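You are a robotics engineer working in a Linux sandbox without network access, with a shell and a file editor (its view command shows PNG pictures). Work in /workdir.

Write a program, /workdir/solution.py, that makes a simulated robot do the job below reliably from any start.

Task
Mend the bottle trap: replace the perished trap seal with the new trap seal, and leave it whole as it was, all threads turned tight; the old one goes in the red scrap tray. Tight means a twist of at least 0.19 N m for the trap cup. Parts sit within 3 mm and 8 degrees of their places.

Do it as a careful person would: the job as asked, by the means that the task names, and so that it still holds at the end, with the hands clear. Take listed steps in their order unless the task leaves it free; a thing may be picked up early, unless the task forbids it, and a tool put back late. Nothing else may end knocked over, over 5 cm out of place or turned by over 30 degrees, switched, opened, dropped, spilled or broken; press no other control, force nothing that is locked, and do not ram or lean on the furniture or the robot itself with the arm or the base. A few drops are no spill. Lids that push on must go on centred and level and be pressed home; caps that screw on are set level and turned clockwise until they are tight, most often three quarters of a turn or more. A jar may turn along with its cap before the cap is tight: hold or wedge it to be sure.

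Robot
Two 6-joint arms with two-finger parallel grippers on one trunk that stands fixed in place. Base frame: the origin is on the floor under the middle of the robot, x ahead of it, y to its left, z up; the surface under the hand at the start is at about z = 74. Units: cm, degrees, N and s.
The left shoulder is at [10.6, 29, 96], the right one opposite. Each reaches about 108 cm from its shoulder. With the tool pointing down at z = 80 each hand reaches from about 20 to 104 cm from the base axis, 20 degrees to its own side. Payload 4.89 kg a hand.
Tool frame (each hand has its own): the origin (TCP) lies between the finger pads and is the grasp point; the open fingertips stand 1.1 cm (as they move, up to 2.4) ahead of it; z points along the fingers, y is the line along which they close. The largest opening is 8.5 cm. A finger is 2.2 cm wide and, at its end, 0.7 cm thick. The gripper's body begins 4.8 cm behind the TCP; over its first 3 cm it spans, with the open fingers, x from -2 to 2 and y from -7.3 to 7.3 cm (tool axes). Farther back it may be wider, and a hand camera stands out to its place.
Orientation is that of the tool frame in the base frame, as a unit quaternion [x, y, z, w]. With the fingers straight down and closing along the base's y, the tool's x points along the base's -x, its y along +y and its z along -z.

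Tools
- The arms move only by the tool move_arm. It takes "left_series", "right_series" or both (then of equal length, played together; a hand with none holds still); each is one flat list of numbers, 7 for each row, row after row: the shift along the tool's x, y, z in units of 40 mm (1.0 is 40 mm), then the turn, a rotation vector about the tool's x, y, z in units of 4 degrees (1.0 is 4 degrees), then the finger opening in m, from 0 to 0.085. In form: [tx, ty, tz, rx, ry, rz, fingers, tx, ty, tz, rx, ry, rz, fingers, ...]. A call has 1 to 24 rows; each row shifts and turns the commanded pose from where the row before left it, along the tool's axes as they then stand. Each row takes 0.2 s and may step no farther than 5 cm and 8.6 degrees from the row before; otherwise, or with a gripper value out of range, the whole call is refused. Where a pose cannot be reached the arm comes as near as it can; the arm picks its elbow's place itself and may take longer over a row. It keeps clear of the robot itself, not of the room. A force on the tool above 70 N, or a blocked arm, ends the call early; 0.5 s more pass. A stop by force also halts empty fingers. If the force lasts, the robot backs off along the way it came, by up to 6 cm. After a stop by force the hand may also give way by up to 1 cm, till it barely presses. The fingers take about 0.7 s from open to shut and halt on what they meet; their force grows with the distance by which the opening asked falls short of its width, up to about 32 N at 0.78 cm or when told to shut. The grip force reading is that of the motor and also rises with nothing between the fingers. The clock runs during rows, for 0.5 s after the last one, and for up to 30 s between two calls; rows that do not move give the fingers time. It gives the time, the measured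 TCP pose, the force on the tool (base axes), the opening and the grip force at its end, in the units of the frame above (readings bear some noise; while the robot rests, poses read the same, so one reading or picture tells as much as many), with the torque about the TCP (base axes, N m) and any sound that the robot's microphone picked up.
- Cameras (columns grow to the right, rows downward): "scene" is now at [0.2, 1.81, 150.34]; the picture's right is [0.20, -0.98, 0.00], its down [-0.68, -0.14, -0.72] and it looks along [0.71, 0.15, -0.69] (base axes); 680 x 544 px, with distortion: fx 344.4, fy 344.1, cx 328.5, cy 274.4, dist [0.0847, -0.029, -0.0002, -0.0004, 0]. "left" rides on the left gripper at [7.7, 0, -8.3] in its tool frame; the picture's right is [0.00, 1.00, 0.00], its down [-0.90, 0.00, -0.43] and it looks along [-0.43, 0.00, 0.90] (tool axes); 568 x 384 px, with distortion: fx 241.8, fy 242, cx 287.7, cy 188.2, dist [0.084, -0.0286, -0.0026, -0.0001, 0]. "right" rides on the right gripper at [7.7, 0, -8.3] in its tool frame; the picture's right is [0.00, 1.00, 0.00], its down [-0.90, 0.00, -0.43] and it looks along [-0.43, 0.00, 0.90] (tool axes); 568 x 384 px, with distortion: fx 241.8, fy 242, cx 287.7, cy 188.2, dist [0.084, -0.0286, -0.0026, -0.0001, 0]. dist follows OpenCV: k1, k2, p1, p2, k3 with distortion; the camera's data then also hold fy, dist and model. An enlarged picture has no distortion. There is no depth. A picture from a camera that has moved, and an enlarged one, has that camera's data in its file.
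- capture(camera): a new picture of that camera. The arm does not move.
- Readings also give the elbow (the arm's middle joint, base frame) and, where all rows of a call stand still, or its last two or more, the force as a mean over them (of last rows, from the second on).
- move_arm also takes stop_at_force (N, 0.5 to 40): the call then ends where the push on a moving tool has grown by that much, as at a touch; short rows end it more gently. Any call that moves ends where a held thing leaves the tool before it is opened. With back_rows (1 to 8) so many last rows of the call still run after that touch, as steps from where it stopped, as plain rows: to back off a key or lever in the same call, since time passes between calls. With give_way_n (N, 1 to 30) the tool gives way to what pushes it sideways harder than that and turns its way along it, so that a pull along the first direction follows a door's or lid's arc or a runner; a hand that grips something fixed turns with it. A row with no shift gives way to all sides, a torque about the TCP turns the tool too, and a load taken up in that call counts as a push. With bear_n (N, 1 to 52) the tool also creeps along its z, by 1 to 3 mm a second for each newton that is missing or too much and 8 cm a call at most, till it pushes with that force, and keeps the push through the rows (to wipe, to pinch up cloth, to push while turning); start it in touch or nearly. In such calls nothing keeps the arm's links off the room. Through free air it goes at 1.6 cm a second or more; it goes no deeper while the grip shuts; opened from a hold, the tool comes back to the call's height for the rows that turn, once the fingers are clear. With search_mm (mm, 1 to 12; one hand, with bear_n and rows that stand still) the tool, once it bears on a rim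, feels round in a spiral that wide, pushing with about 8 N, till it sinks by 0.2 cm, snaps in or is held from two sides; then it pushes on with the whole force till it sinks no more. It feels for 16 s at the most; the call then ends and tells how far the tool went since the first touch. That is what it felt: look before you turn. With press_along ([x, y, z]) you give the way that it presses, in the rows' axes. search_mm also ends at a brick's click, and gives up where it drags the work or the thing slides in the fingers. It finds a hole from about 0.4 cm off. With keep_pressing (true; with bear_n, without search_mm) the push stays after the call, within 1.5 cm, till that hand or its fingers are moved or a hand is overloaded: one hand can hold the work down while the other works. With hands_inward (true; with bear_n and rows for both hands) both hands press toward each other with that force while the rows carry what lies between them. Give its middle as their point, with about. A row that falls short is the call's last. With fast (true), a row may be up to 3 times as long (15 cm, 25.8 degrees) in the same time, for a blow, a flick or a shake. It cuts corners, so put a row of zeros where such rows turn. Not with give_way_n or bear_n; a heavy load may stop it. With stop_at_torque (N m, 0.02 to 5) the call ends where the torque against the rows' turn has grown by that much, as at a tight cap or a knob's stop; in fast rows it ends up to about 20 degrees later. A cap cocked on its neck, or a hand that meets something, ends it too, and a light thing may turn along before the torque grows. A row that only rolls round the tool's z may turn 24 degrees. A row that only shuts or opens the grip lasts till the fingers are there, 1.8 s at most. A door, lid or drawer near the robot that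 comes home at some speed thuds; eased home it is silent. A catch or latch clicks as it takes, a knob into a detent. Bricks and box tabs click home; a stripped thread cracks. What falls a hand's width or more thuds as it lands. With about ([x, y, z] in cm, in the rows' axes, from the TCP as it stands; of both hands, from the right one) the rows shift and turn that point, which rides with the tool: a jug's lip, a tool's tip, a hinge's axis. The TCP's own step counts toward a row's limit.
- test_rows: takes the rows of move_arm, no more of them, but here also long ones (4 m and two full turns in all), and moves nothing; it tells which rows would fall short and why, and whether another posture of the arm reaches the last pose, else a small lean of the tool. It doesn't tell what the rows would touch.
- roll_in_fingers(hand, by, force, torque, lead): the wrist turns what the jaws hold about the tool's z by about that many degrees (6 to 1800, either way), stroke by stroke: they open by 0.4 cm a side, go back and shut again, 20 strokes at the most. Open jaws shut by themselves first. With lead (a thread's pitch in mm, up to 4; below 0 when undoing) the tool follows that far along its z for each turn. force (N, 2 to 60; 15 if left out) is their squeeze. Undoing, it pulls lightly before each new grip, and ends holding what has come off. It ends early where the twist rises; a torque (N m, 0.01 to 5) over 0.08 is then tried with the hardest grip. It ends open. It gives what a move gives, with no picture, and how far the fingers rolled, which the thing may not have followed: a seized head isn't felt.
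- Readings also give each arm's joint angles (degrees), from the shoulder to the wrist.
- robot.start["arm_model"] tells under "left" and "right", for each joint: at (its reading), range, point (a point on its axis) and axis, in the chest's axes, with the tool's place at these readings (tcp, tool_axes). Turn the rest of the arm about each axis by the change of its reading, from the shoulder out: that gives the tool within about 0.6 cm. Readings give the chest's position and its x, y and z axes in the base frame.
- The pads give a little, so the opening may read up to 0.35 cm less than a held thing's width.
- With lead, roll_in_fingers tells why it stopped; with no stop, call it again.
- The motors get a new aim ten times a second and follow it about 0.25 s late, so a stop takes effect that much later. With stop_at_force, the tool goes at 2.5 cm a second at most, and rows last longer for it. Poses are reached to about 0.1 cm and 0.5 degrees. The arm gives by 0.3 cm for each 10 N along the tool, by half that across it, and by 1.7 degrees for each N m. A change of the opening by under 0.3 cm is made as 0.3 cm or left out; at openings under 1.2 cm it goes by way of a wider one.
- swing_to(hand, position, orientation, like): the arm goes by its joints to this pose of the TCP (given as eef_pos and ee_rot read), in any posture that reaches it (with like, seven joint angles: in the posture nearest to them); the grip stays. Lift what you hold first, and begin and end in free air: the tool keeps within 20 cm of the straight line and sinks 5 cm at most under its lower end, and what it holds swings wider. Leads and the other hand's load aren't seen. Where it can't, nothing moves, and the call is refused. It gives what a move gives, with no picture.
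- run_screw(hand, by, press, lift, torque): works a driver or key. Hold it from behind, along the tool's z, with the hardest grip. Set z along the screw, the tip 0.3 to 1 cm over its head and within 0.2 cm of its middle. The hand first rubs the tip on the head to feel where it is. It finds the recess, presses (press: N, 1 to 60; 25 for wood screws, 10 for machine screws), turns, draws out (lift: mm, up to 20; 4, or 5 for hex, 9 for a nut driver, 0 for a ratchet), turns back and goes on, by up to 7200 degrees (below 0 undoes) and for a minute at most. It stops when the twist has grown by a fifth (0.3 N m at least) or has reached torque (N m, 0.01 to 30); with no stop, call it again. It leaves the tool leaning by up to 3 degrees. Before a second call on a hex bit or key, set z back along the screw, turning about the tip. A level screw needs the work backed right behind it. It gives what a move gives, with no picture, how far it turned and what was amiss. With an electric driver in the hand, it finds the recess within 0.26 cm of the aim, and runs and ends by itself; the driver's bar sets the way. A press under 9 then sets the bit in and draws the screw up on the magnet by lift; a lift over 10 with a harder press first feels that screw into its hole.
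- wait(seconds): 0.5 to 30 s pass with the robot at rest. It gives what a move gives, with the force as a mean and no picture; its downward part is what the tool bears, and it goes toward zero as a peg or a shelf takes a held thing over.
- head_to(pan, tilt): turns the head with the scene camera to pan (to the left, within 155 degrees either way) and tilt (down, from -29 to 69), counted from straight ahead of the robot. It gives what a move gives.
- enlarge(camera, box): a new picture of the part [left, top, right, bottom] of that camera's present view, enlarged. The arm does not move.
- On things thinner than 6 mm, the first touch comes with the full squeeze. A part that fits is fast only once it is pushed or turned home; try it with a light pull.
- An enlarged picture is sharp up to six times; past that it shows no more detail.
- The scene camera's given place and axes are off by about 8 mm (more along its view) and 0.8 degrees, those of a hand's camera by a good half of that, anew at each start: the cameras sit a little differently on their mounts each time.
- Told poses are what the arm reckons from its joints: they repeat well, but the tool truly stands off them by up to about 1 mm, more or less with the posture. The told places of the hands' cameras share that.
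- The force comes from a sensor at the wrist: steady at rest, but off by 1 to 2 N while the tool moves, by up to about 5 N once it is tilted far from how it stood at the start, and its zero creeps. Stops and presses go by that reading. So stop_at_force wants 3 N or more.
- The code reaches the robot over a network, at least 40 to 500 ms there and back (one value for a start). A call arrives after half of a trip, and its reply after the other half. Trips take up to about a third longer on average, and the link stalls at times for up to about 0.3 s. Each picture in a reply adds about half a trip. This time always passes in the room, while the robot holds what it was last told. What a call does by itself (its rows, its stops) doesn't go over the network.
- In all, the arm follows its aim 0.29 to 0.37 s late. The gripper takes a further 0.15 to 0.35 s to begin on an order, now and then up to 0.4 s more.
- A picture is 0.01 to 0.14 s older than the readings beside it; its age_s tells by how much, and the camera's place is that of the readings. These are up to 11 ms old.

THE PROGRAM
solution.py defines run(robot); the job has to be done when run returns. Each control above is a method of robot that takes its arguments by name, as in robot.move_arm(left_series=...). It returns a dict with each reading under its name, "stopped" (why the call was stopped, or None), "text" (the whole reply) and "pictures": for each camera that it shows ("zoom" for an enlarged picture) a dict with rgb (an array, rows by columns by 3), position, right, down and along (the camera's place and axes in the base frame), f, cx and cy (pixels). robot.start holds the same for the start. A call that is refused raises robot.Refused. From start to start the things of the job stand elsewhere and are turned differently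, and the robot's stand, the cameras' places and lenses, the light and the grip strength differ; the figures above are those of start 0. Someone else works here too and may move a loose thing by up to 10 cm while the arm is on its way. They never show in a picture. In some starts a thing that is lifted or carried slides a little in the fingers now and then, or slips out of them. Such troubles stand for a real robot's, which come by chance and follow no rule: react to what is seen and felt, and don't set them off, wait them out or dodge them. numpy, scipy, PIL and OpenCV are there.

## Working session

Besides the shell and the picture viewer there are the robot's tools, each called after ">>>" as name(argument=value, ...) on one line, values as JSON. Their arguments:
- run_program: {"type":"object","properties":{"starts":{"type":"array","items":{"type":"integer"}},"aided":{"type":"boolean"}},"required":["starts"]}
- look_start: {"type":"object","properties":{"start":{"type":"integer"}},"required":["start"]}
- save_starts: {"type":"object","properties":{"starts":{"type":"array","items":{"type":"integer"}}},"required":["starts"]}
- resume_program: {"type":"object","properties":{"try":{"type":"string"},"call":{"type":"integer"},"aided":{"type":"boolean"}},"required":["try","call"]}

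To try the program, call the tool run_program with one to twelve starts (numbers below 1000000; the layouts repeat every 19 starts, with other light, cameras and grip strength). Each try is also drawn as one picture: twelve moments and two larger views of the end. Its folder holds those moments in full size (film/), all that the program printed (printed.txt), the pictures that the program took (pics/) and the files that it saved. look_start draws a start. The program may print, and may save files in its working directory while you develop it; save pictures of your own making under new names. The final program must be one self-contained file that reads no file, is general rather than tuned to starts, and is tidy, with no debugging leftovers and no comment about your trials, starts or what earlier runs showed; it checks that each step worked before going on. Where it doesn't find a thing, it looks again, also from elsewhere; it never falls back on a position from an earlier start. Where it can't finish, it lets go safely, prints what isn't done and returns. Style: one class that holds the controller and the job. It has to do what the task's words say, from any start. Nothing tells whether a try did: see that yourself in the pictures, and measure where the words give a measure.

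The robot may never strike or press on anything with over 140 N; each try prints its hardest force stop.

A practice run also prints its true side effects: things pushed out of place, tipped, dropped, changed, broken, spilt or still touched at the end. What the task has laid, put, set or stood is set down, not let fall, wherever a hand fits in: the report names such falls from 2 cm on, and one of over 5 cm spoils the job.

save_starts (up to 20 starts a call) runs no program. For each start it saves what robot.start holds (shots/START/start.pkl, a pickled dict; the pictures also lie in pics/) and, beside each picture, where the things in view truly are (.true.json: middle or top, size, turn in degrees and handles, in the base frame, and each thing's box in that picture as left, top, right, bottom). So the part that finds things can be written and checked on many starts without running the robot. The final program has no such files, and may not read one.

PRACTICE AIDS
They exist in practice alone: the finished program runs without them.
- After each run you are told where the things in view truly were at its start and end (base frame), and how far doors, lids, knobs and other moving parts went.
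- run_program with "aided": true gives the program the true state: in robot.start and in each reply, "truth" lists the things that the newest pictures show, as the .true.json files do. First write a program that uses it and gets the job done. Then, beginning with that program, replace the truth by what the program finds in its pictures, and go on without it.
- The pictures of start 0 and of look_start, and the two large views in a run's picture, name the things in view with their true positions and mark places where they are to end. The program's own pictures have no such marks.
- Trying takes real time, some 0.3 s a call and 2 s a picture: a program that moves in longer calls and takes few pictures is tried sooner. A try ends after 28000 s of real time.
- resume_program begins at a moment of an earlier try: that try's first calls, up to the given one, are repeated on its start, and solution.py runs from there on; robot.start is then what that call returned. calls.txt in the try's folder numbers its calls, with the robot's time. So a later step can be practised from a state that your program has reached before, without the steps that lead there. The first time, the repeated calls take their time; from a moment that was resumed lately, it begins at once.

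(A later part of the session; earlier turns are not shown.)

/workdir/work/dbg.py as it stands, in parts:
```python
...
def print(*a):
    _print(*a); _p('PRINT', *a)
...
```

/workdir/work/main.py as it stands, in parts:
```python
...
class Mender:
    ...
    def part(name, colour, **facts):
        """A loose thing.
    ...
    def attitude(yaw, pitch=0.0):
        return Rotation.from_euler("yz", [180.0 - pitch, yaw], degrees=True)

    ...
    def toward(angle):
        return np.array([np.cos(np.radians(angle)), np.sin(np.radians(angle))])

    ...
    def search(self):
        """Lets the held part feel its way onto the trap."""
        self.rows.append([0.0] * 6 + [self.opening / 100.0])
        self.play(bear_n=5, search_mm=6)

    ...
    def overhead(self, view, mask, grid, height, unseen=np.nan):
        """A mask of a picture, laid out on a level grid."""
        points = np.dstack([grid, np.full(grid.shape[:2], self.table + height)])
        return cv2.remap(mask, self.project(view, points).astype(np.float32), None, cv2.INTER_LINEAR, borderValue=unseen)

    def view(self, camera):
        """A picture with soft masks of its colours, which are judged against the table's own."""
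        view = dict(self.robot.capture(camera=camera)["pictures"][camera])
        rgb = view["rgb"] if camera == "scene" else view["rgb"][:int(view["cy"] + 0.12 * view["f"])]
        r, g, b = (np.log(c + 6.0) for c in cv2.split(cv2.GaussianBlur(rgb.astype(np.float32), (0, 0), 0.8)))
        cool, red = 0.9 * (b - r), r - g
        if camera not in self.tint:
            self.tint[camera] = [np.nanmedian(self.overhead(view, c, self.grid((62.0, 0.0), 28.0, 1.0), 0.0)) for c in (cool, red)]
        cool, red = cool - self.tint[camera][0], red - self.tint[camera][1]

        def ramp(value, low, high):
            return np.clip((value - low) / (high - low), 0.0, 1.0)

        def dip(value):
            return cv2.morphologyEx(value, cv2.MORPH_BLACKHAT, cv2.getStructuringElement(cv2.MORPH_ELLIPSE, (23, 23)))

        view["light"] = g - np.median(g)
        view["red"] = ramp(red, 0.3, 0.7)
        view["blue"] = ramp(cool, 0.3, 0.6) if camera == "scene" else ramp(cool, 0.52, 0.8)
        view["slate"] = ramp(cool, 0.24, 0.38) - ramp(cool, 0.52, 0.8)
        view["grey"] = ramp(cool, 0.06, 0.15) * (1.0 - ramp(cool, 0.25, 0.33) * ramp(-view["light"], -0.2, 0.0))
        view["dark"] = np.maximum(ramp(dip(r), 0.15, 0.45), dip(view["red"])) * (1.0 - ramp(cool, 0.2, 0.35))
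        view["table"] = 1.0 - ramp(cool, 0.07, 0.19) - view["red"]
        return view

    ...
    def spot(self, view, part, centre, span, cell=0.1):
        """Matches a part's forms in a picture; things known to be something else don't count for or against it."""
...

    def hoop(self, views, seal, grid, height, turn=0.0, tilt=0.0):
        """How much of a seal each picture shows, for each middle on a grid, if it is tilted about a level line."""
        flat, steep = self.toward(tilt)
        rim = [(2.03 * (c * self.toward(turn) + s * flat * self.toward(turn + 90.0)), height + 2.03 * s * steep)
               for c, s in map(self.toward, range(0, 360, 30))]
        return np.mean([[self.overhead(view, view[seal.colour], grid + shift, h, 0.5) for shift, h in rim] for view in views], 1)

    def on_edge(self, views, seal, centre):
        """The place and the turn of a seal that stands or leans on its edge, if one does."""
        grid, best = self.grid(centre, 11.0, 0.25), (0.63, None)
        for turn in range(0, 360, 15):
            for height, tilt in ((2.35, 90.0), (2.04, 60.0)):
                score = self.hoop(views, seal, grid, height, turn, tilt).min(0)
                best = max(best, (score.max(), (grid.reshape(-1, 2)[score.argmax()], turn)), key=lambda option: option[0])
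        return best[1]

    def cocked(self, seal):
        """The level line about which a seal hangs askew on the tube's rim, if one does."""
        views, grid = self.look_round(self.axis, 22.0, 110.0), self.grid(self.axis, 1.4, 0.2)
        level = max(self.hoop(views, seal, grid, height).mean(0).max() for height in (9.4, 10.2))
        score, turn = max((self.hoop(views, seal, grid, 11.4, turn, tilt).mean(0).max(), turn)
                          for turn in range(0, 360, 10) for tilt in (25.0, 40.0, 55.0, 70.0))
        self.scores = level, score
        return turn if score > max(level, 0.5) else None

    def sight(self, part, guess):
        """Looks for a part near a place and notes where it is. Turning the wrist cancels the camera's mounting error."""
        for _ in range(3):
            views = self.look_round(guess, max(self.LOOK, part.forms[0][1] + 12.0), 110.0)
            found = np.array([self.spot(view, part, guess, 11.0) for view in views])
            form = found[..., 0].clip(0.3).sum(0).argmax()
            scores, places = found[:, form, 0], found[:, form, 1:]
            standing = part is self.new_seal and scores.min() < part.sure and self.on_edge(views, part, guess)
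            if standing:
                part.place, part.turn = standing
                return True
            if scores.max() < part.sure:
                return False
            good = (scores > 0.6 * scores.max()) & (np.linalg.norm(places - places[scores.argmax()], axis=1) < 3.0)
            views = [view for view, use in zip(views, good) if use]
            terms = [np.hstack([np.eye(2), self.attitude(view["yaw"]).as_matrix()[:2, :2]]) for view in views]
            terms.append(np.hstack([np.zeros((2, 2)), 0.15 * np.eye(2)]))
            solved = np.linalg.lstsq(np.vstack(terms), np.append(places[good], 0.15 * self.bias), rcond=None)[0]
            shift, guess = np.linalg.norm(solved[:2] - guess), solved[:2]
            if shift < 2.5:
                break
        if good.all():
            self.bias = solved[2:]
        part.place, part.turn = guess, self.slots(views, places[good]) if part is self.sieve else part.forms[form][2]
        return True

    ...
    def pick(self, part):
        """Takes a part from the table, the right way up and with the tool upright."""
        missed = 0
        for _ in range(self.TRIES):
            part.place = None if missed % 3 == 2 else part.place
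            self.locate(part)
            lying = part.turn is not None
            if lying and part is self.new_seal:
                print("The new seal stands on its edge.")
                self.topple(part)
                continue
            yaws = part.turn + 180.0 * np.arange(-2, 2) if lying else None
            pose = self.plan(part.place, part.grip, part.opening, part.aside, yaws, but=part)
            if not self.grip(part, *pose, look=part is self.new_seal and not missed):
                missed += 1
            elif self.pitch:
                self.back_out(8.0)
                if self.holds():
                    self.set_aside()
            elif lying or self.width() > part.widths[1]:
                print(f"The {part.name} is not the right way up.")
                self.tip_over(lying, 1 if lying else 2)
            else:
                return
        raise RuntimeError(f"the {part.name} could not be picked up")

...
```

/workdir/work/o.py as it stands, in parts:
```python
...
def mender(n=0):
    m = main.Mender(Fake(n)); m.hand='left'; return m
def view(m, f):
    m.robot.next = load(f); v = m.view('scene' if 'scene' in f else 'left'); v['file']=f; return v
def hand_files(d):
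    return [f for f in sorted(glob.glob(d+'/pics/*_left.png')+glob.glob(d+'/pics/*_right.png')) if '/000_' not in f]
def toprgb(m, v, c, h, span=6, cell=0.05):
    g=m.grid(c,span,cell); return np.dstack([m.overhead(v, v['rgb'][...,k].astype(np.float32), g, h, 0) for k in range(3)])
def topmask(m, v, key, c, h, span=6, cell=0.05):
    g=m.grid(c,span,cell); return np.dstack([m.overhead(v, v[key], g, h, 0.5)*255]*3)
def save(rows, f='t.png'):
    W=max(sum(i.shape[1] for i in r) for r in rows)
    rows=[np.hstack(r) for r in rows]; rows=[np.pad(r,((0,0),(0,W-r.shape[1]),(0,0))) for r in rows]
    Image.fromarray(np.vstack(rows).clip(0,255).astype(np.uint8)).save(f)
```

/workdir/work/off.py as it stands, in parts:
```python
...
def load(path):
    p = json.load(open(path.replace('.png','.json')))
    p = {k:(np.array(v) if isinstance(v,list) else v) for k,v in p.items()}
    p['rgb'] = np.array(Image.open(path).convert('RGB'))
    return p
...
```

View /workdir/runs/059_start103/film.png

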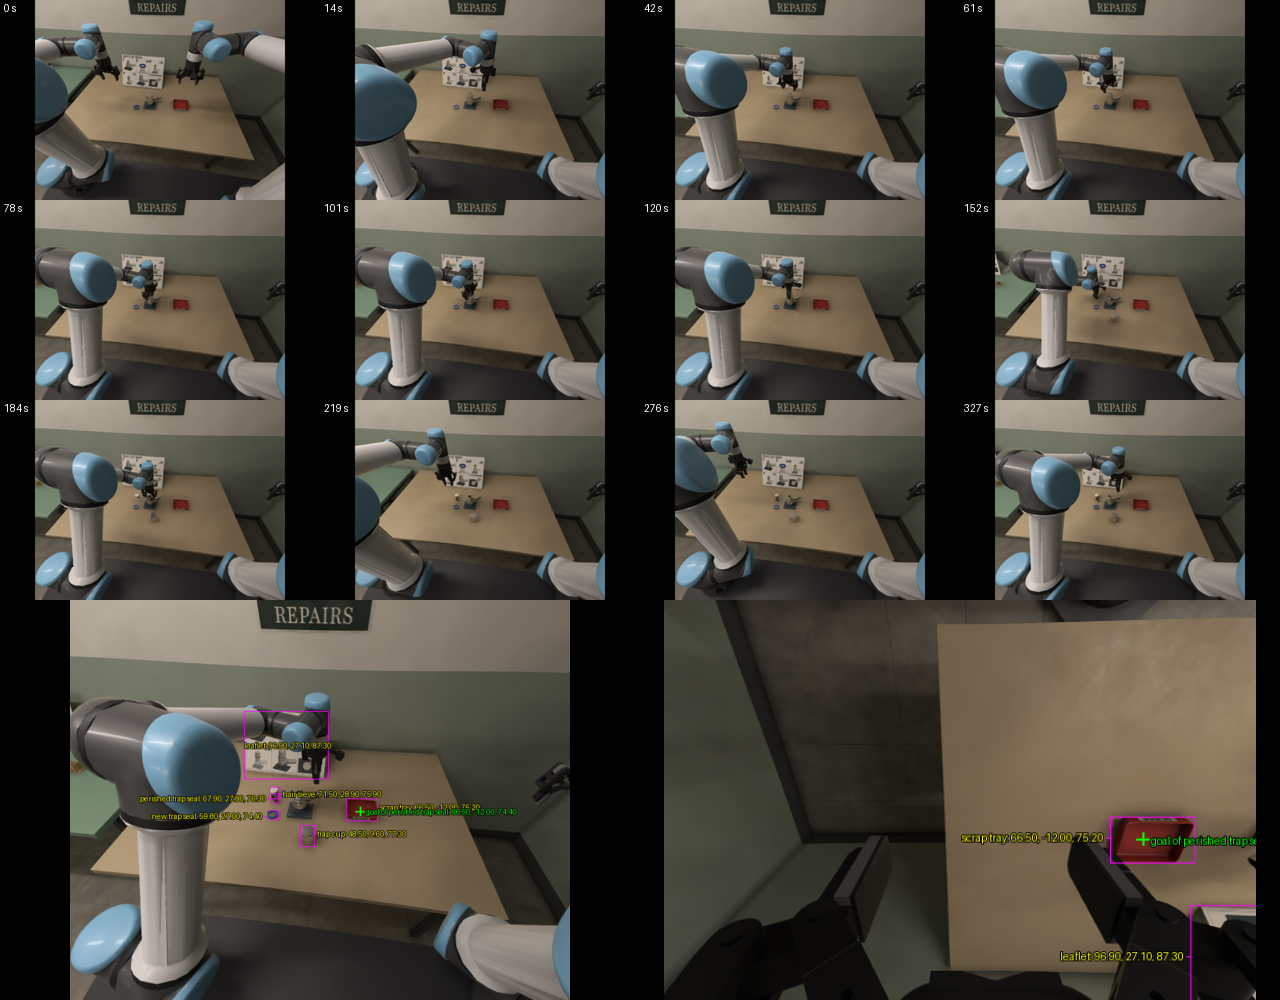

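```bash
cd /workdir && cat work/o.py | head -40; cat work/tile.py; ls runs/059_start111/pics/*.png | tail -24 | xargs -n1 basename | tr '\n' ' '; grep -n "guesses\|sight old" runs/059_start103/log.txt | cut -c1-150;  ls runs/059_start103/pics/*.png | xargs -n1 basename | tr '\n' ' '
```

```text
"""offline harness for main.py"""
from off import load, glob, json
import numpy as np, cv2, importlib, pickle
from PIL import Image
import main
np.set_printoptions(precision=2, suppress=True, linewidth=200)
class Fake:
    def __init__(s, n=0): s.start = pickle.load(open(f'../shots/{n%19}/start.pkl','rb')); s.next=None
    def capture(s, camera): return {'pictures': {camera: s.next}}
def mender(n=0):
    m = main.Mender(Fake(n)); m.hand='left'; return m
def view(m, f):
    m.robot.next = load(f); v = m.view('scene' if 'scene' in f else 'left'); v['file']=f; return v
def hand_files(d):
    return [f for f in sorted(glob.glob(d+'/pics/*_left.png')+glob.glob(d+'/pics/*_right.png')) if '/000_' not in f]
def toprgb(m, v, c, h, span=6, cell=0.05):
    g=m.grid(c,span,cell); return np.dstack([m.overhead(v, v['rgb'][...,k].astype(np.float32), g, h, 0) for k in range(3)])
def topmask(m, v, key, c, h, span=6, cell=0.05):
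    g=m.grid(c,span,cell); return np.dstack([m.overhead(v, v[key], g, h, 0.5)*255]*3)
def save(rows, f='t.png'):
    W=max(sum(i.shape[1] for i in r) for r in rows)
    rows=[np.hstack(r) for r in rows]; rows=[np.pad(r,((0,0),(0,W-r.shape[1]),(0,0))) for r in rows]
    Image.fromarray(np.vstack(rows).clip(0,255).astype(np.uint8)).save(f)
import sys, numpy as np
from PIL import Image
out=sys.argv[1]; cols=int(sys.argv[2]); fs=sys.argv[3:]
ims=[Image.open(f).convert('RGB') for f in fs]
W=max(i.width for i in ims); H=max(i.height for i in ims)
rows=(len(ims)+cols-1)//cols
T=Image.new('RGB',(W*cols,H*rows))
for k,i in enumerate(ims): T.paste(i,((k%cols)*W,(k//cols)*H))
if T.width>1800: T=T.resize((1800,int(T.height*1800/T.width)),Image.LANCZOS)
T.save(out)
410_right.png 412_right.png 414_right.png 417_right.png 419_right.png 421_right.png 424_right.png 426_right.png 429_right.png 432_right.png 434_right.png 436_right.png 439_right.png 441_right.png 443_right.png 446_right.png 448_right.png 450_right.png 454_right.png 456_right.png 458_right.png 461_right.png 463_right.png 465_right.png 7:  56.1 guesses scrap tray views -> ([ 66.25 -11.84]) 
8:  56.1 guesses new seal views -> ([59.36 26.93]) 
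33: 212.2 sight old seal [63.46 15.02] -> False [63.46 15.02] None bias [-0.06  0.39]
34: 228.3 guesses old seal views -> ([66.29 11.51] [64.46 -7.81] [69.12 27.28]) 
38: 236.8 sight old seal [66.29 11.51] -> False [63.46 15.02] None bias [-0.06  0.39]
42: 245.0 sight old seal [64.46 -7.81] -> False [63.46 15.02] None bias [-0.06  0.39]
46: 254.1 sight old seal [69.12 27.28] -> False [63.46 15.02] None bias [-0.06  0.39]
47: 288.9 guesses old seal views -> ([64.16 -8.  ] [25.57 -8.23] [69.08 -6.97] [65.45  7.91]) 
51: 299.5 sight old seal [64.16 -8.  ] -> False [63.46 15.02] None bias [-0.06  0.39]
55: 308.8 sight old seal [25.57 -8.23] -> False [63.46 15.02] None bias [-0.06  0.39]
59: 318.4 sight old seal [69.08 -6.97] -> False [63.46 15.02] None bias [-0.06  0.39]
63: 326.5 sight old seal [65.45  7.91] -> False [63.46 15.02] None bias [-0.06  0.39]
000_left.png 000_right.png 000_scene.png 001_scene.png 006_left.png 008_left.png 010_left.png 014_left.png 016_left.png 018_left.png 022_left.png 024_left.png 027_left.png 115_left.png 117_left.png 120_left.png 141_left.png 143_left.png 145_left.png 148_left.png 151_left.png 153_left.png 156_left.png 158_left.png 160_left.png 164_left.png 166_left.png 168_left.png 171_left.png 173_left.png 176_left.png 179_left.png 181_left.png 183_left.png 187_left.png 189_left.png 191_left.png 194_left.png 196_left.png 198_left.png 202_left.png 204_left.png 206_left.png 209_left.png 211_left.png 213_left.png 217_left.png 219_left.png 221_left.png 224_left.png 226_left.png 228_left.png 232_left.png 234_left.png 236_left.png 239_left.png 241_left.png 243_left.png 
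```

```bash
cd /workdir && P=runs/059_start103/pics; Q=runs/059_start111/pics; python work/tile.py work/t.png 3 $P/179_left.png $P/181_left.png $P/183_left.png $Q/461_right.png $Q/463_right.png $Q/465_right.png
```

```text
(no output)
```

View /workdir/work/t.png

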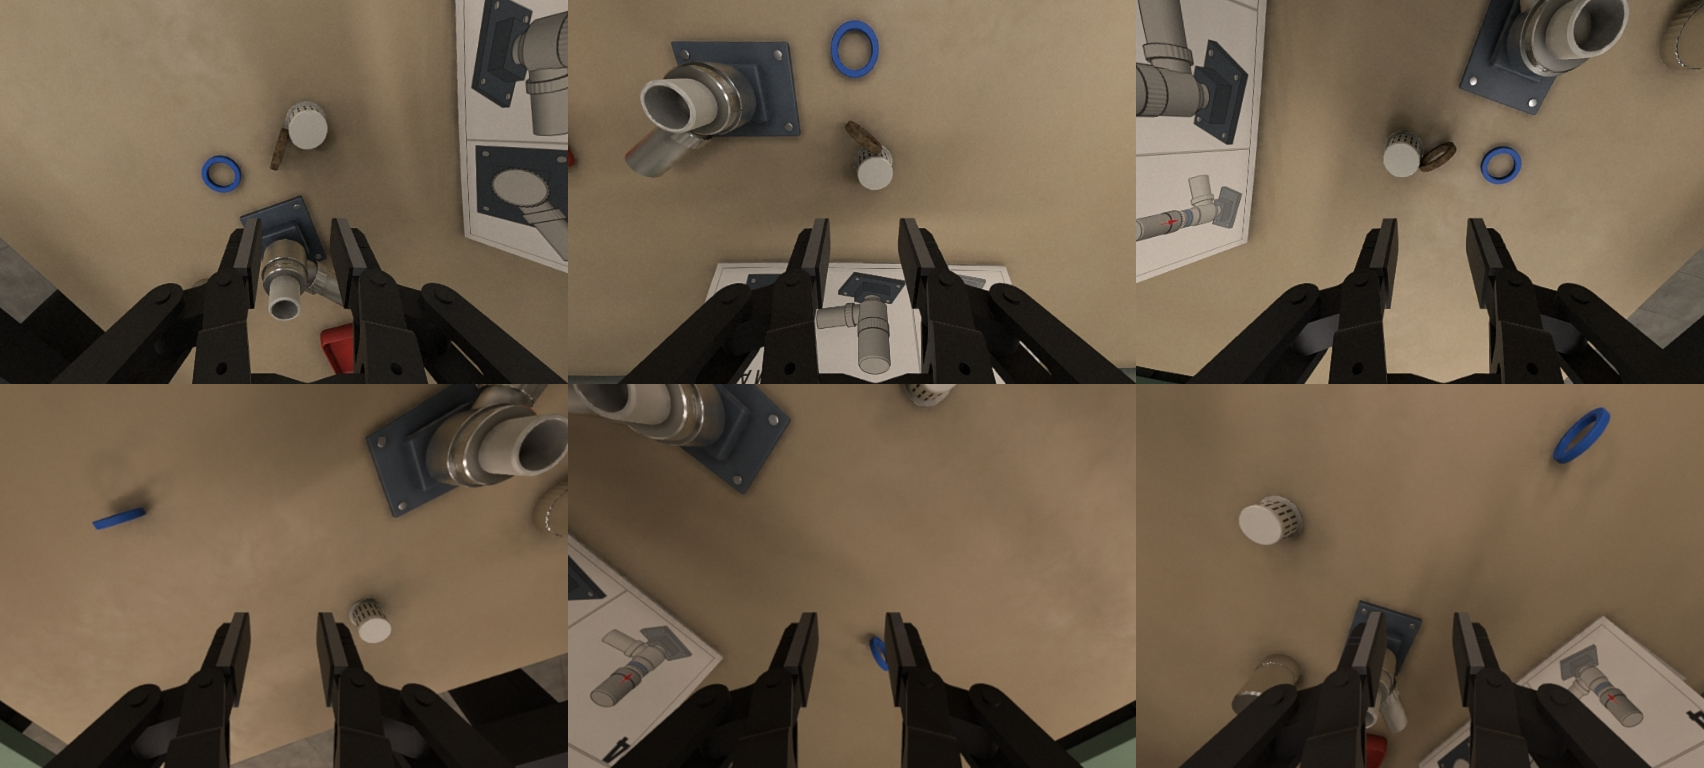

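```bash
cd /workdir && for r in 047 048 056; do for d in runs/${r}_*; do echo -n "$(basename $d): "; grep -A1 "slipped" $d/log.txt >/dev/null; python - "$d" <<'EOF'
import sys,re
L=open(sys.argv[1]+'/log.txt').read().split('\n')
out=[]
for i,l in enumerate(L):
    if 'slipped' in l:
        name=re.search(r'The (.*) slipped',l).group(1)
        if name=='old seal':
            nxt=[x for x in L[i:i+12] if 'press_seal' in x]
            if nxt and 'None' not in nxt[0].split('->')[1]: name='(old stays)'
        out.append(name)
print(out)
EOF
done; done | grep -v "\[\]"
```

```text
047_start101: ['cup']
047_start102: ['cup']
047_start105: ['cup']
047_start109: ['cup']
048_start113: ['(old stays)']
048_start114: ['(old stays)', '(old stays)', 'cup']
048_start117: ['(old stays)']
048_start118: ['cup']
056_start148: ['(old stays)', 'old seal', 'cup', 'cup']
056_start154: ['(old stays)', 'new seal', 'new seal']
056_start157: ['new seal', 'new seal']
056_start158: ['(old stays)']
```

```bash
cd /workdir && for d in runs/0[3-5]*; do [ -f $d/log.txt ] && grep -A4 "not in the tray yet" $d/log.txt | grep press_seal | sed 's/.*-> //' ; done | tr '\n' ' '; echo; cd work; cat > t1.py <<'EOF'
from o import *
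import re,sys
m=mender(103)
fs=hand_files('../runs/059_start103')
V=[view(m,f) for f in fs]
for i,(f,v) in enumerate(zip(fs,V)):
    pass
# triples
idx=[i for i,f in enumerate(fs) if int(f.split('/')[-1][:3])>=141]
for k in range(0,len(idx),3):
    vs=[V[i] for i in idx[k:k+3]]
    c=np.mean([np.array(v['position'][:2]) for v in vs],0)
    h=vs[0]['position'][2]-74
    if h>35: continue
    grid,best=m.grid(c,11,0.25),(0,None)
    for turn in range(0,360,15):
        for height,tilt in ((2.35,90),(2.04,60)):
            s=m.hoop(vs,m.old_seal,grid,height,turn,tilt).min(0)
            best=max(best,(s.max(),(grid.reshape(-1,2)[s.argmax()],turn,tilt)),key=lambda o:o[0])
    print(vs[0]['file'][-12:],c,h,best)
EOF
python t1.py
```

```text
2.31  -0.04  0.02  1.00  1.48  None  None  None  None  None  None  1.07  None  None  None  None  None  None  0.01  None  None  None  None  None  None  None  None  None  None  -0.01  None  None  None  None  2.10  None  1.22  1.13  -0.04  -0.03  -0.05  -0.05  0.31  None  0.72  
141_left.png [62.7  15.22] 28.290000000000006 (np.float32(0.5), (array([68.45, 26.22]), 0, 90))
164_left.png [65.51 11.73] 28.310000000000002 (np.float32(0.5455508), (array([65.01, 10.98]), 270, 90))
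171_left.png [63.81 -7.42] 28.290000000000006 (np.float32(0.64408654), (array([68.06, -6.17]), 0, 90))
179_left.png [68.27 27.27] 28.28 (np.float32(0.44344568), (array([68.27, 28.02]), 45, 90))
217_left.png [63.45 -7.63] 28.099999999999994 (np.float32(0.649423), (array([67.95, -6.13]), 0, 90))
224_left.png [25.15 -7.58] 34.28 (np.float32(0.5616413), (array([16.15,  2.42]), 105, 90))
232_left.png [68.38 -6.6 ] 28.239999999999995 (np.float32(0.710402), (array([ 62.13, -12.6 ]), 90, 90))
239_left.png [64.67  8.14] 28.239999999999995 (np.float32(0.41972193), (array([65.67, 10.64]), 285, 60))
```

```bash
cd /workdir/work; cat > t1.py <<'EOF'
from o import *
import re,sys
m=mender(103)
fs=hand_files('../runs/059_start103')
V=[view(m,f) for f in fs]
idx=[i for i,f in enumerate(fs) if int(f.split('/')[-1][:3]) in (179,181,183,171,173,176)]
rows=[]
for k in range(0,len(idx),3):
    vs=[V[i] for i in idx[k:k+3]]
    c=np.mean([np.array(v['position'][:2]) for v in vs],0)
    rows.append([toprgb(m,v,c,2.35,7) for v in vs]+[topmask(m,v,'dark',c,2.35,7) for v in vs])
save(rows)
EOF
python t1.py
```

```text
(no output)
```

View /workdir/work/t.png

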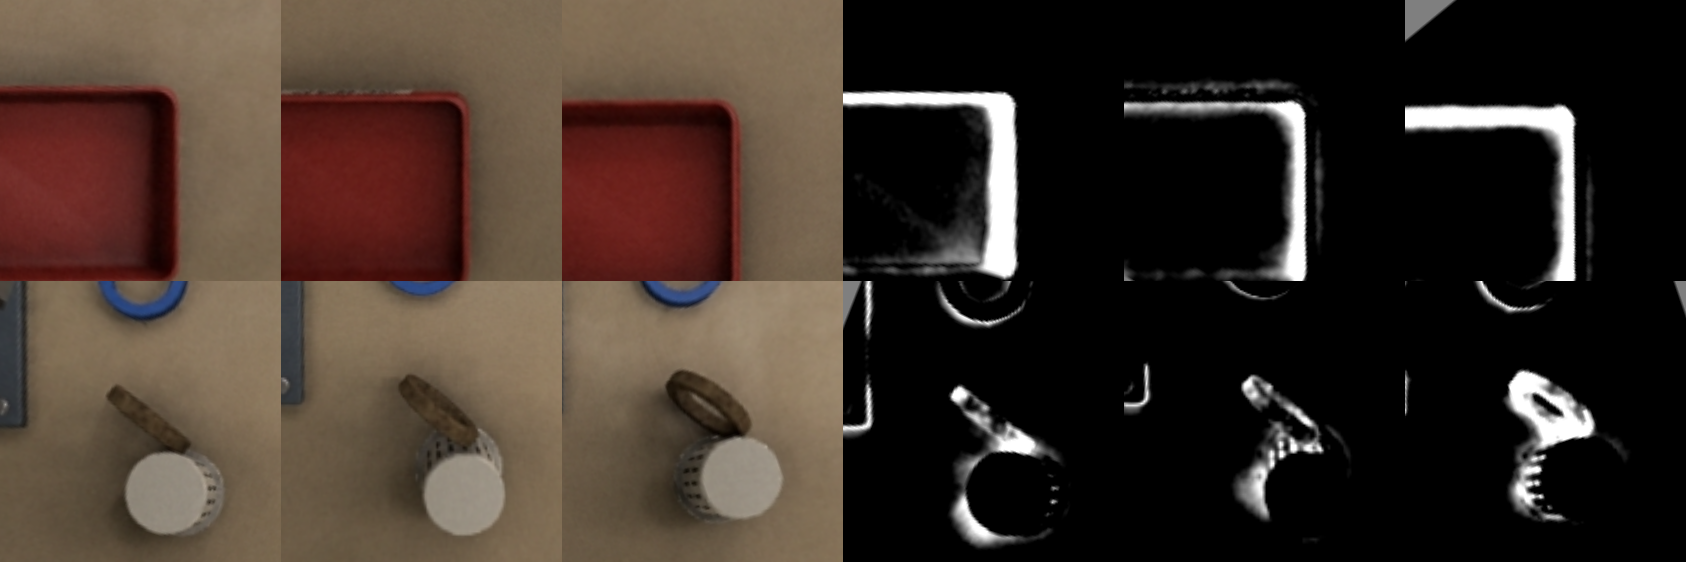

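```bash
cd /workdir/work; grep -l "ERR old seal" ../runs/0[3-5]*/log.txt | wc -l; cat > t1.py <<'EOF'
from o import *
import re,sys
rows=[]
logs=[f for f in sorted(glob.glob('../runs/0[3-5]*/log.txt')) if 'ERR old seal' in open(f).read()]
seen=set()
for lg in logs[::-1]:
    d=lg[:-8]; n=int(d.split('start')[1])
    if n in seen: continue
    t=open(lg).read()
    mm=re.findall(r'sight old seal \[.*?\] -> True \[ *(\S+) +(\S+?) *\]',t)
    if not mm: continue
    c=np.array(mm[0],float); m=mender(n); fs=hand_files(d)
    view(m,fs[0])
    best=None
    for f in fs[9:]:
        j=json.load(open(f[:-4]+'.json'))
        p=np.array(j['position'])
        if abs(np.linalg.norm(p[:2]-c)-7.7)<1.5 and 27<p[2]-74<30:
            v=view(m,f); s=m.spot(v,m.old_seal,c,1.0)[0]
            if s[0]>0.4: best=v; c=s[1:]; break
    if best is None: continue
    seen.add(n); v=best
    rgb=v['rgb'][:v['dark'].shape[0]]
    r,g,b=(np.log(x+6.) for x in cv2.split(cv2.GaussianBlur(rgb.astype(np.float32),(0,0),0.8)))
    cool=0.9*(b-r)-m.tint['left'][0]; red=r-g-m.tint['left'][1]
    G=m.grid(c,6,0.1); R=np.linalg.norm(G-c,axis=-1)
    C=m.overhead(v,cool,G,0.7); D=m.overhead(v,red,G,0.7); L=m.overhead(v,v['light'],G,0.7)
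    on=abs(R-2.03)<0.2; off=R>3
    print(d[-12:], 'ring cool',np.percentile(C[on],[10,50,90]),'red %.2f'%np.median(D[on]),'light %.2f'%np.median(L[on]),'| off cool',np.nanpercentile(C[off],[1,10,50]),'red %.2f'%np.nanmedian(D[off]))
    v['c']=np.clip(-cool/0.4,0,1)
    rows.append([toprgb(m,v,c,0.7,10,0.1),topmask(m,v,'c',c,0.7,10,0.1)])
rows=rows[:16]
save([sum(rows[k:k+4],[]) for k in range(0,len(rows),4)])
EOF
python t1.py
```

```text
23
056_start148 ring cool [-0.17 -0.14 -0.12] red 0.07 light -0.51 | off cool [-0.02 -0.01 -0.  ] red 0.01
054_start147 ring cool [-0.36 -0.26 -0.15] red 0.28 light -1.00 | off cool [-0.86 -0.66 -0.35] red 0.58
054_start146 ring cool [-0.26 -0.17 -0.1 ] red 0.21 light -0.93 | off cool [-0.96 -0.68 -0.26] red 0.48
054_start145 ring cool [-0.26 -0.19 -0.16] red 0.20 light -0.87 | off cool [-1.   -0.73 -0.28] red 0.49
054_start144 ring cool [-0.17 -0.14 -0.05] red 0.07 light -0.69 | off cool [-0.82 -0.64 -0.  ] red 0.01
054_start143 ring cool [-0.27 -0.16 -0.13] red 0.11 light -0.58 | off cool [-1.06 -0.82 -0.46] red 0.65
054_start142 ring cool [-0.27 -0.17 -0.14] red 0.11 light -0.58 | off cool [-0.94 -0.8  -0.65] red 0.83
054_start140 ring cool [-0.29 -0.17 -0.11] red 0.17 light -0.93 | off cool [-1.   -0.72 -0.26] red 0.48
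054_start139 ring cool [-0.34 -0.2  -0.16] red 0.12 light -0.80 | off cool [-0.98 -0.75 -0.57] red 0.75
054_start138 ring cool [-0.2  -0.17 -0.09] red 0.09 light -0.91 | off cool [-0.02 -0.01  0.  ] red -0.00
054_start137 ring cool [-0.19 -0.15 -0.1 ] red 0.08 light -0.72 | off cool [-0.04 -0.03 -0.01] red 0.01
054_start136 ring cool [-0.27 -0.15 -0.12] red 0.10 light -0.52 | off cool [-1.04 -0.85 -0.53] red 0.73
052_start128 ring cool [-0.29 -0.17 -0.14] red 0.12 light -0.67 | off cool [-1.07 -0.88 -0.62] red 0.81
049_start135 ring cool [-0.55 -0.17 -0.14] red 0.10 light -0.84 | off cool [-0.99 -0.71 -0.03] red 0.03
049_start134 ring cool [-0.43 -0.2  -0.14] red 0.12 light -0.73 | off cool [-0.94 -0.66 -0.02] red 0.04
049_start133 ring cool [-0.21 -0.15 -0.09] red 0.07 light -0.81 | off cool [-0.05 -0.02  0.01] red 0.00
049_start132 ring cool [-0.16 -0.07  0.16] red 0.04 light -0.83 | off cool [-0.04 -0.03  0.03] red -0.00
049_start129 ring cool [-0.18 -0.14 -0.07] red 0.16 light -0.84 | off cool [-0.98 -0.68 -0.24] red 0.46
049_start127 ring cool [-0.15 -0.13 -0.07] red 0.06 light -0.69 | off cool [-0.03 -0.02  0.04] red -0.01
049_start126 ring cool [-0.17 -0.14 -0.06] red 0.07 light -0.53 | off cool [-0.52 -0.02 -0.  ] red 0.01
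049_start124 ring cool [-0.15 -0.13 -0.05] red 0.06 light -0.69 | off cool [-0.63 -0.02  0.  ] red 0.00
```

View /workdir/work/t.png

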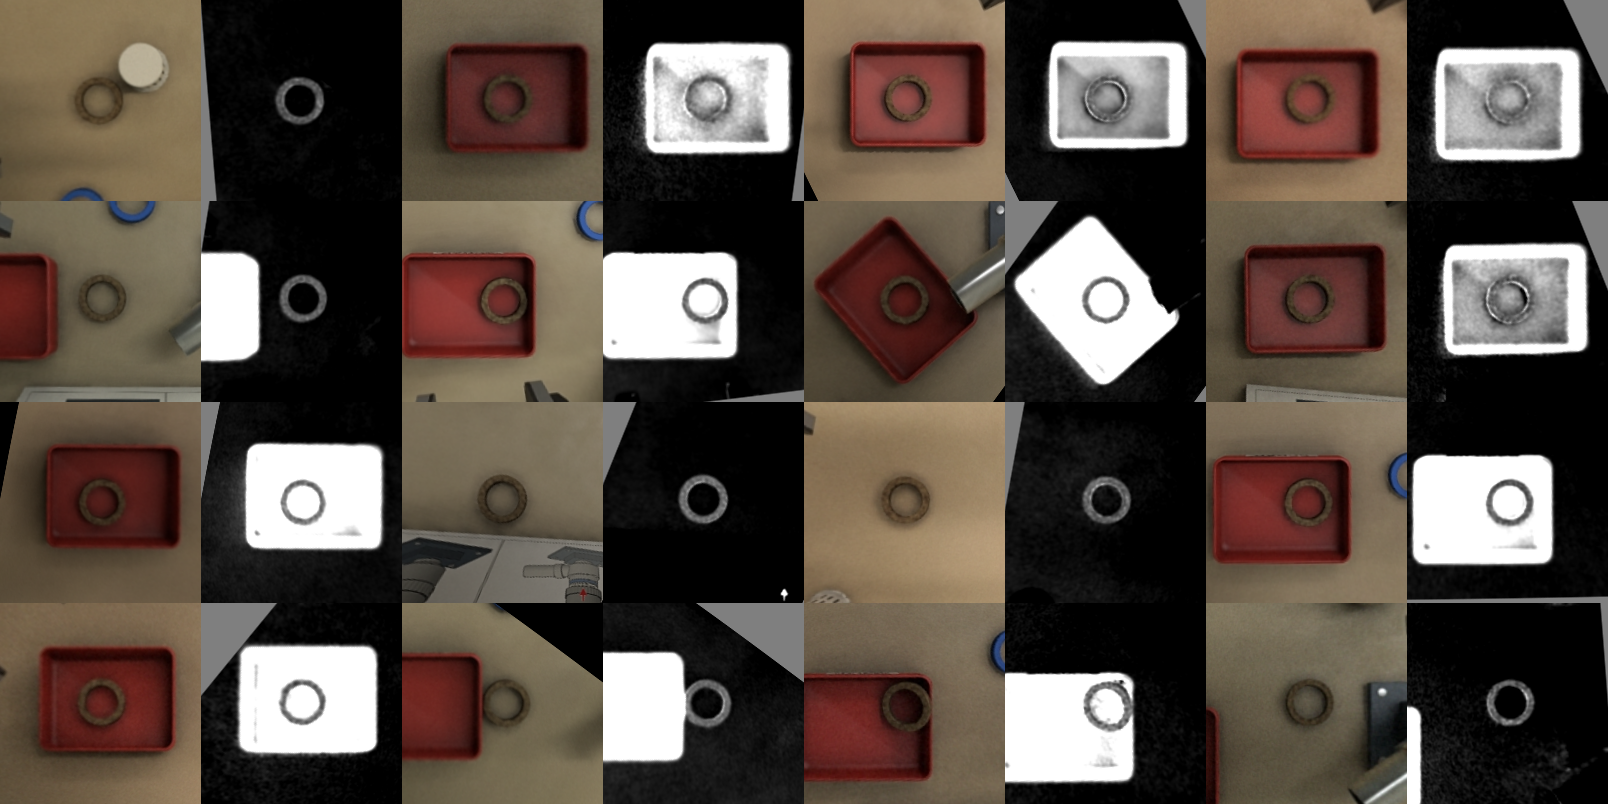

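```bash
cd /workdir/work && python - <<'EOF'
s=open('main.py').read()
def rep(a,b):
    global s
    assert s.count(a)==1,(s.count(a),a)
    s=s.replace(a,b)
old=s[s.index("    def hoop(self, views"):s.index("    def sight(self, part, guess):")]
new='''    def on_edge(self, views, seal, centre):
        """The place and the turn of a seal that stands or leans on its edge, if one does."""
        grid, best = self.grid(centre, 11.0, 0.25), (0.63, None)
        colour = "blue" if seal is self.new_seal else "brown"
        grids = [grid + self.attitude(view["yaw"]).as_matrix()[:2, :2] @ self.bias for view in views]
        for turn, lean in ((turn, lean) for turn in range(0, 360, 15) for lean in (0.0, 30.0)):
            up, out = self.toward(lean)
            rim = [(2.03 * (c * self.toward(turn) + s * out * self.toward(turn + 90.0)), up * (2.35 + 2.03 * s))
                   for c, s in map(self.toward, range(0, 360, 30))]
            seen = [[self.overhead(view, view[colour], g + shift, h, 0.5) for shift, h in rim] for view, g in zip(views, grids)]
            score = np.mean(seen, 1).min(0)
            self.sc = max(getattr(self, 'sc', 0), score.max())
            best = max(best, (score.max(), (grid.reshape(-1, 2)[score.argmax()], turn)), key=lambda option: option[0])
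        return best[1]

'''
rep(old,new)
rep('''        view["dark"] = np.maximum(ramp(dip(r), 0.15, 0.45), dip(view["red"])) * (1.0 - ramp(cool, 0.2, 0.35))
''','''        view["brown"] = ramp(np.minimum(dip(cool), -cool), 0.05, 0.11) * (1.0 - cv2.dilate(ramp(red, 0.25, 0.4), np.ones((9, 9))))
        view["dark"] = np.max([ramp(dip(r), 0.15, 0.45), dip(view["red"]), view["brown"]], 0) * (1.0 - ramp(cool, 0.2, 0.35))
''')
rep('''            standing = part is self.new_seal and scores.min() < part.sure and self.on_edge(views, part, guess)
''','''            standing = part.colour in ("blue", "dark") and scores.min() < part.sure and self.on_edge(views, part, guess)
''')
rep('''            if lying and part is self.new_seal:
                print("The new seal stands on its edge.")
''','''            if lying and part.aside:
                print(f"The {part.name} stands on its edge.")
''')
open('main.py','w').write(s)
EOF
cat > t1.py <<'EOF'
from o import *
import re,sys
from scipy.spatial.transform import Rotation
def yaw(v):
    r=np.array(v['right']); return np.degrees(np.arctan2(-r[0],r[1]))
for d in sys.argv[1:]:
    n=int(d.split('start')[1]); m=mender(n)
    t=open(d+'/log.txt').read(); m.bias=np.array(re.findall(r'bias \[ *(\S+) +(\S+?) *\]',t)[-1],float)
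    fs=hand_files(d); V=[view(m,f) for f in fs]
    k=0; out=[]
    while k+2<len(V):
        vs=[dict(v,yaw=yaw(v)) for v in V[k:k+3]]
        tcp=[np.array(v['position'])[:2]+7.7*m.toward(v['yaw']) for v in vs]
        if max(np.linalg.norm(p-tcp[0]) for p in tcp)>1 or abs((vs[0]['yaw']-vs[1]['yaw']+180)%360-180)<100: k+=1; continue
        k+=3; m.sc=0
        r=m.on_edge(vs,m.old_seal,tcp[0]); flat=min(m.spot(v,m.old_seal,tcp[0],11)[0,0] for v in vs)
        out.append('%s %.2f/%.2f%s'%(vs[0]['file'].split('/')[-1][:3],m.sc,flat,'' if r is None else ' '+str(r)))
    print(d[-12:],' | '.join(out))
EOF
python t1.py ../runs/059_start103 ../runs/056_start14[89] ../runs/056_start15[0-7] ../runs/049_start13[2-5] ../runs/054_start13[6-9]
```

```text
059_start103 022 0.00/0.22 | 115 0.08/0.29 | 141 0.46/0.18 | 164 0.21/0.17 | 171 0.12/0.28 | 179 0.97/0.19 (array([67.8 , 27.73]), 45) | 217 0.12/0.27 | 224 0.00/0.18 | 232 0.12/0.28 | 239 0.21/0.14
056_start148 023 0.00/0.18 | 115 0.25/0.30 | 141 0.26/0.29 | 166 0.33/0.14 | 189 0.56/0.82 | 210 0.21/0.21 | 232 0.12/0.11 | 255 0.05/0.07 | 274 0.05/0.07 | 294 0.03/0.07
056_start149 023 0.00/0.19 | 174 0.21/0.29 | 198 0.04/0.15 | 220 0.00/0.09 | 242 0.08/0.10 | 256 0.06/0.10 | 263 0.00/0.11
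056_start150 023 0.02/0.26 | 115 0.16/0.27 | 140 0.17/0.25 | 164 0.21/0.09 | 178 0.21/0.10 | 185 0.25/0.07 | 208 0.21/0.12
056_start151 023 0.00/0.19 | 115 0.08/0.29 | 140 0.21/0.23 | 155 0.30/0.24 | 163 0.18/0.17 | 184 0.17/0.07 | 208 0.17/0.13
056_start152 023 0.00/0.25 | 114 0.17/0.25 | 142 0.21/0.18 | 165 0.21/0.07 | 187 0.25/0.12
056_start153 023 0.00/0.17 | 031 0.01/0.15 | 124 0.22/0.29 | 148 0.17/0.17 | 171 0.11/0.14 | 193 0.00/0.08
056_start154 023 0.00/0.13 | 116 0.00/0.33 | 140 0.00/0.29 | 165 0.25/0.18 | 202 0.18/0.18 | 225 0.19/0.21
056_start155 023 0.02/0.10 | 114 0.20/0.30 | 138 0.25/0.19 | 162 0.14/0.07 | 176 0.11/0.07 | 184 0.08/0.08 | 206 0.17/0.06
056_start156 023 0.10/0.14 | 144 0.12/0.28 | 169 0.21/0.25 | 192 0.21/0.07 | 206 0.21/0.08 | 213 0.21/0.09 | 235 0.25/0.09
056_start157 023 0.00/0.17 | 115 0.08/0.30 | 140 0.17/0.14 | 175 0.30/0.19 | 197 0.29/0.18 | 219 0.21/0.06 | 241 0.12/0.12
049_start132 022 0.00/0.13 | 114 0.14/0.19 | 122 0.21/0.13 | 130 0.00/0.29 | 161 0.00/0.29 | 184 0.57/0.52 | 201 0.51/0.54 | 230 0.55/0.53 | 246 0.51/0.54 | 260 0.51/0.58 | 291 0.55/0.50 | 305 0.53/0.55 | 318 0.50/0.56 | 347 0.58/0.52 | 363 0.52/0.56 | 376 0.50/0.56 | 407 0.59/0.54
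049_start133 023 0.02/0.25 | 116 0.17/0.28 | 146 0.33/0.27 | 169 0.58/0.83 | 190 0.59/0.84 | 212 0.58/0.83 | 232 0.54/0.82 | 240 0.56/0.83 | 262 0.21/0.21 | 285 0.25/0.21 | 293 0.21/0.21 | 314 0.21/0.07 | 335 0.25/0.15 | 357 0.25/0.09 | 382 0.23/0.07 | 414 0.25/0.07 | 436 0.25/0.10
049_start134 024 0.04/0.10 | 032 0.02/0.17 | 124 0.25/0.29 | 149 0.23/0.30 | 180 0.25/0.33 | 188 0.25/0.30 | 210 0.17/0.18 | 234 0.17/0.12 | 256 0.15/0.13 | 278 0.15/0.10 | 300 0.02/0.08
049_start135 023 0.00/0.15 | 115 0.00/0.32 | 146 0.58/0.46 | 154 0.58/0.66 | 175 0.16/0.15 | 200 0.17/0.16 | 222 0.17/0.80
054_start136 024 0.00/0.15 | 164 0.11/0.10 | 172 0.12/0.08 | 179 0.21/0.31 | 208 0.21/0.58 | 229 0.29/0.20 | 269 0.29/0.17 | 306 0.29/0.17 | 327 0.12/0.09 | 351 0.25/0.04 | 374 0.21/0.06
054_start137 022 0.12/0.16 | 113 0.12/0.28 | 143 0.12/0.29 | 166 0.58/0.83 | 186 0.17/0.24 | 211 0.26/0.12 | 233 0.17/0.18 | 252 0.21/0.16 | 274 0.29/0.29 | 287 0.21/0.20 | 308 0.25/0.25 | 315 0.21/0.20 | 337 0.29/0.27 | 344 0.21/0.18 | 366 0.21/0.06 | 386 0.28/0.17 | 408 0.21/0.07 | 422 0.21/0.07 | 443 0.21/0.16 | 460 0.21/0.07 | 481 0.25/0.12 | 502 0.29/0.14 | 523 0.23/0.11
054_start138 022 0.01/0.20 | 139 0.17/0.08 | 147 0.00/0.30 | 176 0.00/0.30 | 199 0.62/0.87 | 219 0.10/0.18 | 243 0.17/0.16
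054_start139 023 0.00/0.16 | 116 0.22/0.07 | 124 0.08/0.27 | 155 0.12/0.81 | 175 0.57/0.77 | 196 0.19/0.13 | 220 0.25/0.21
```

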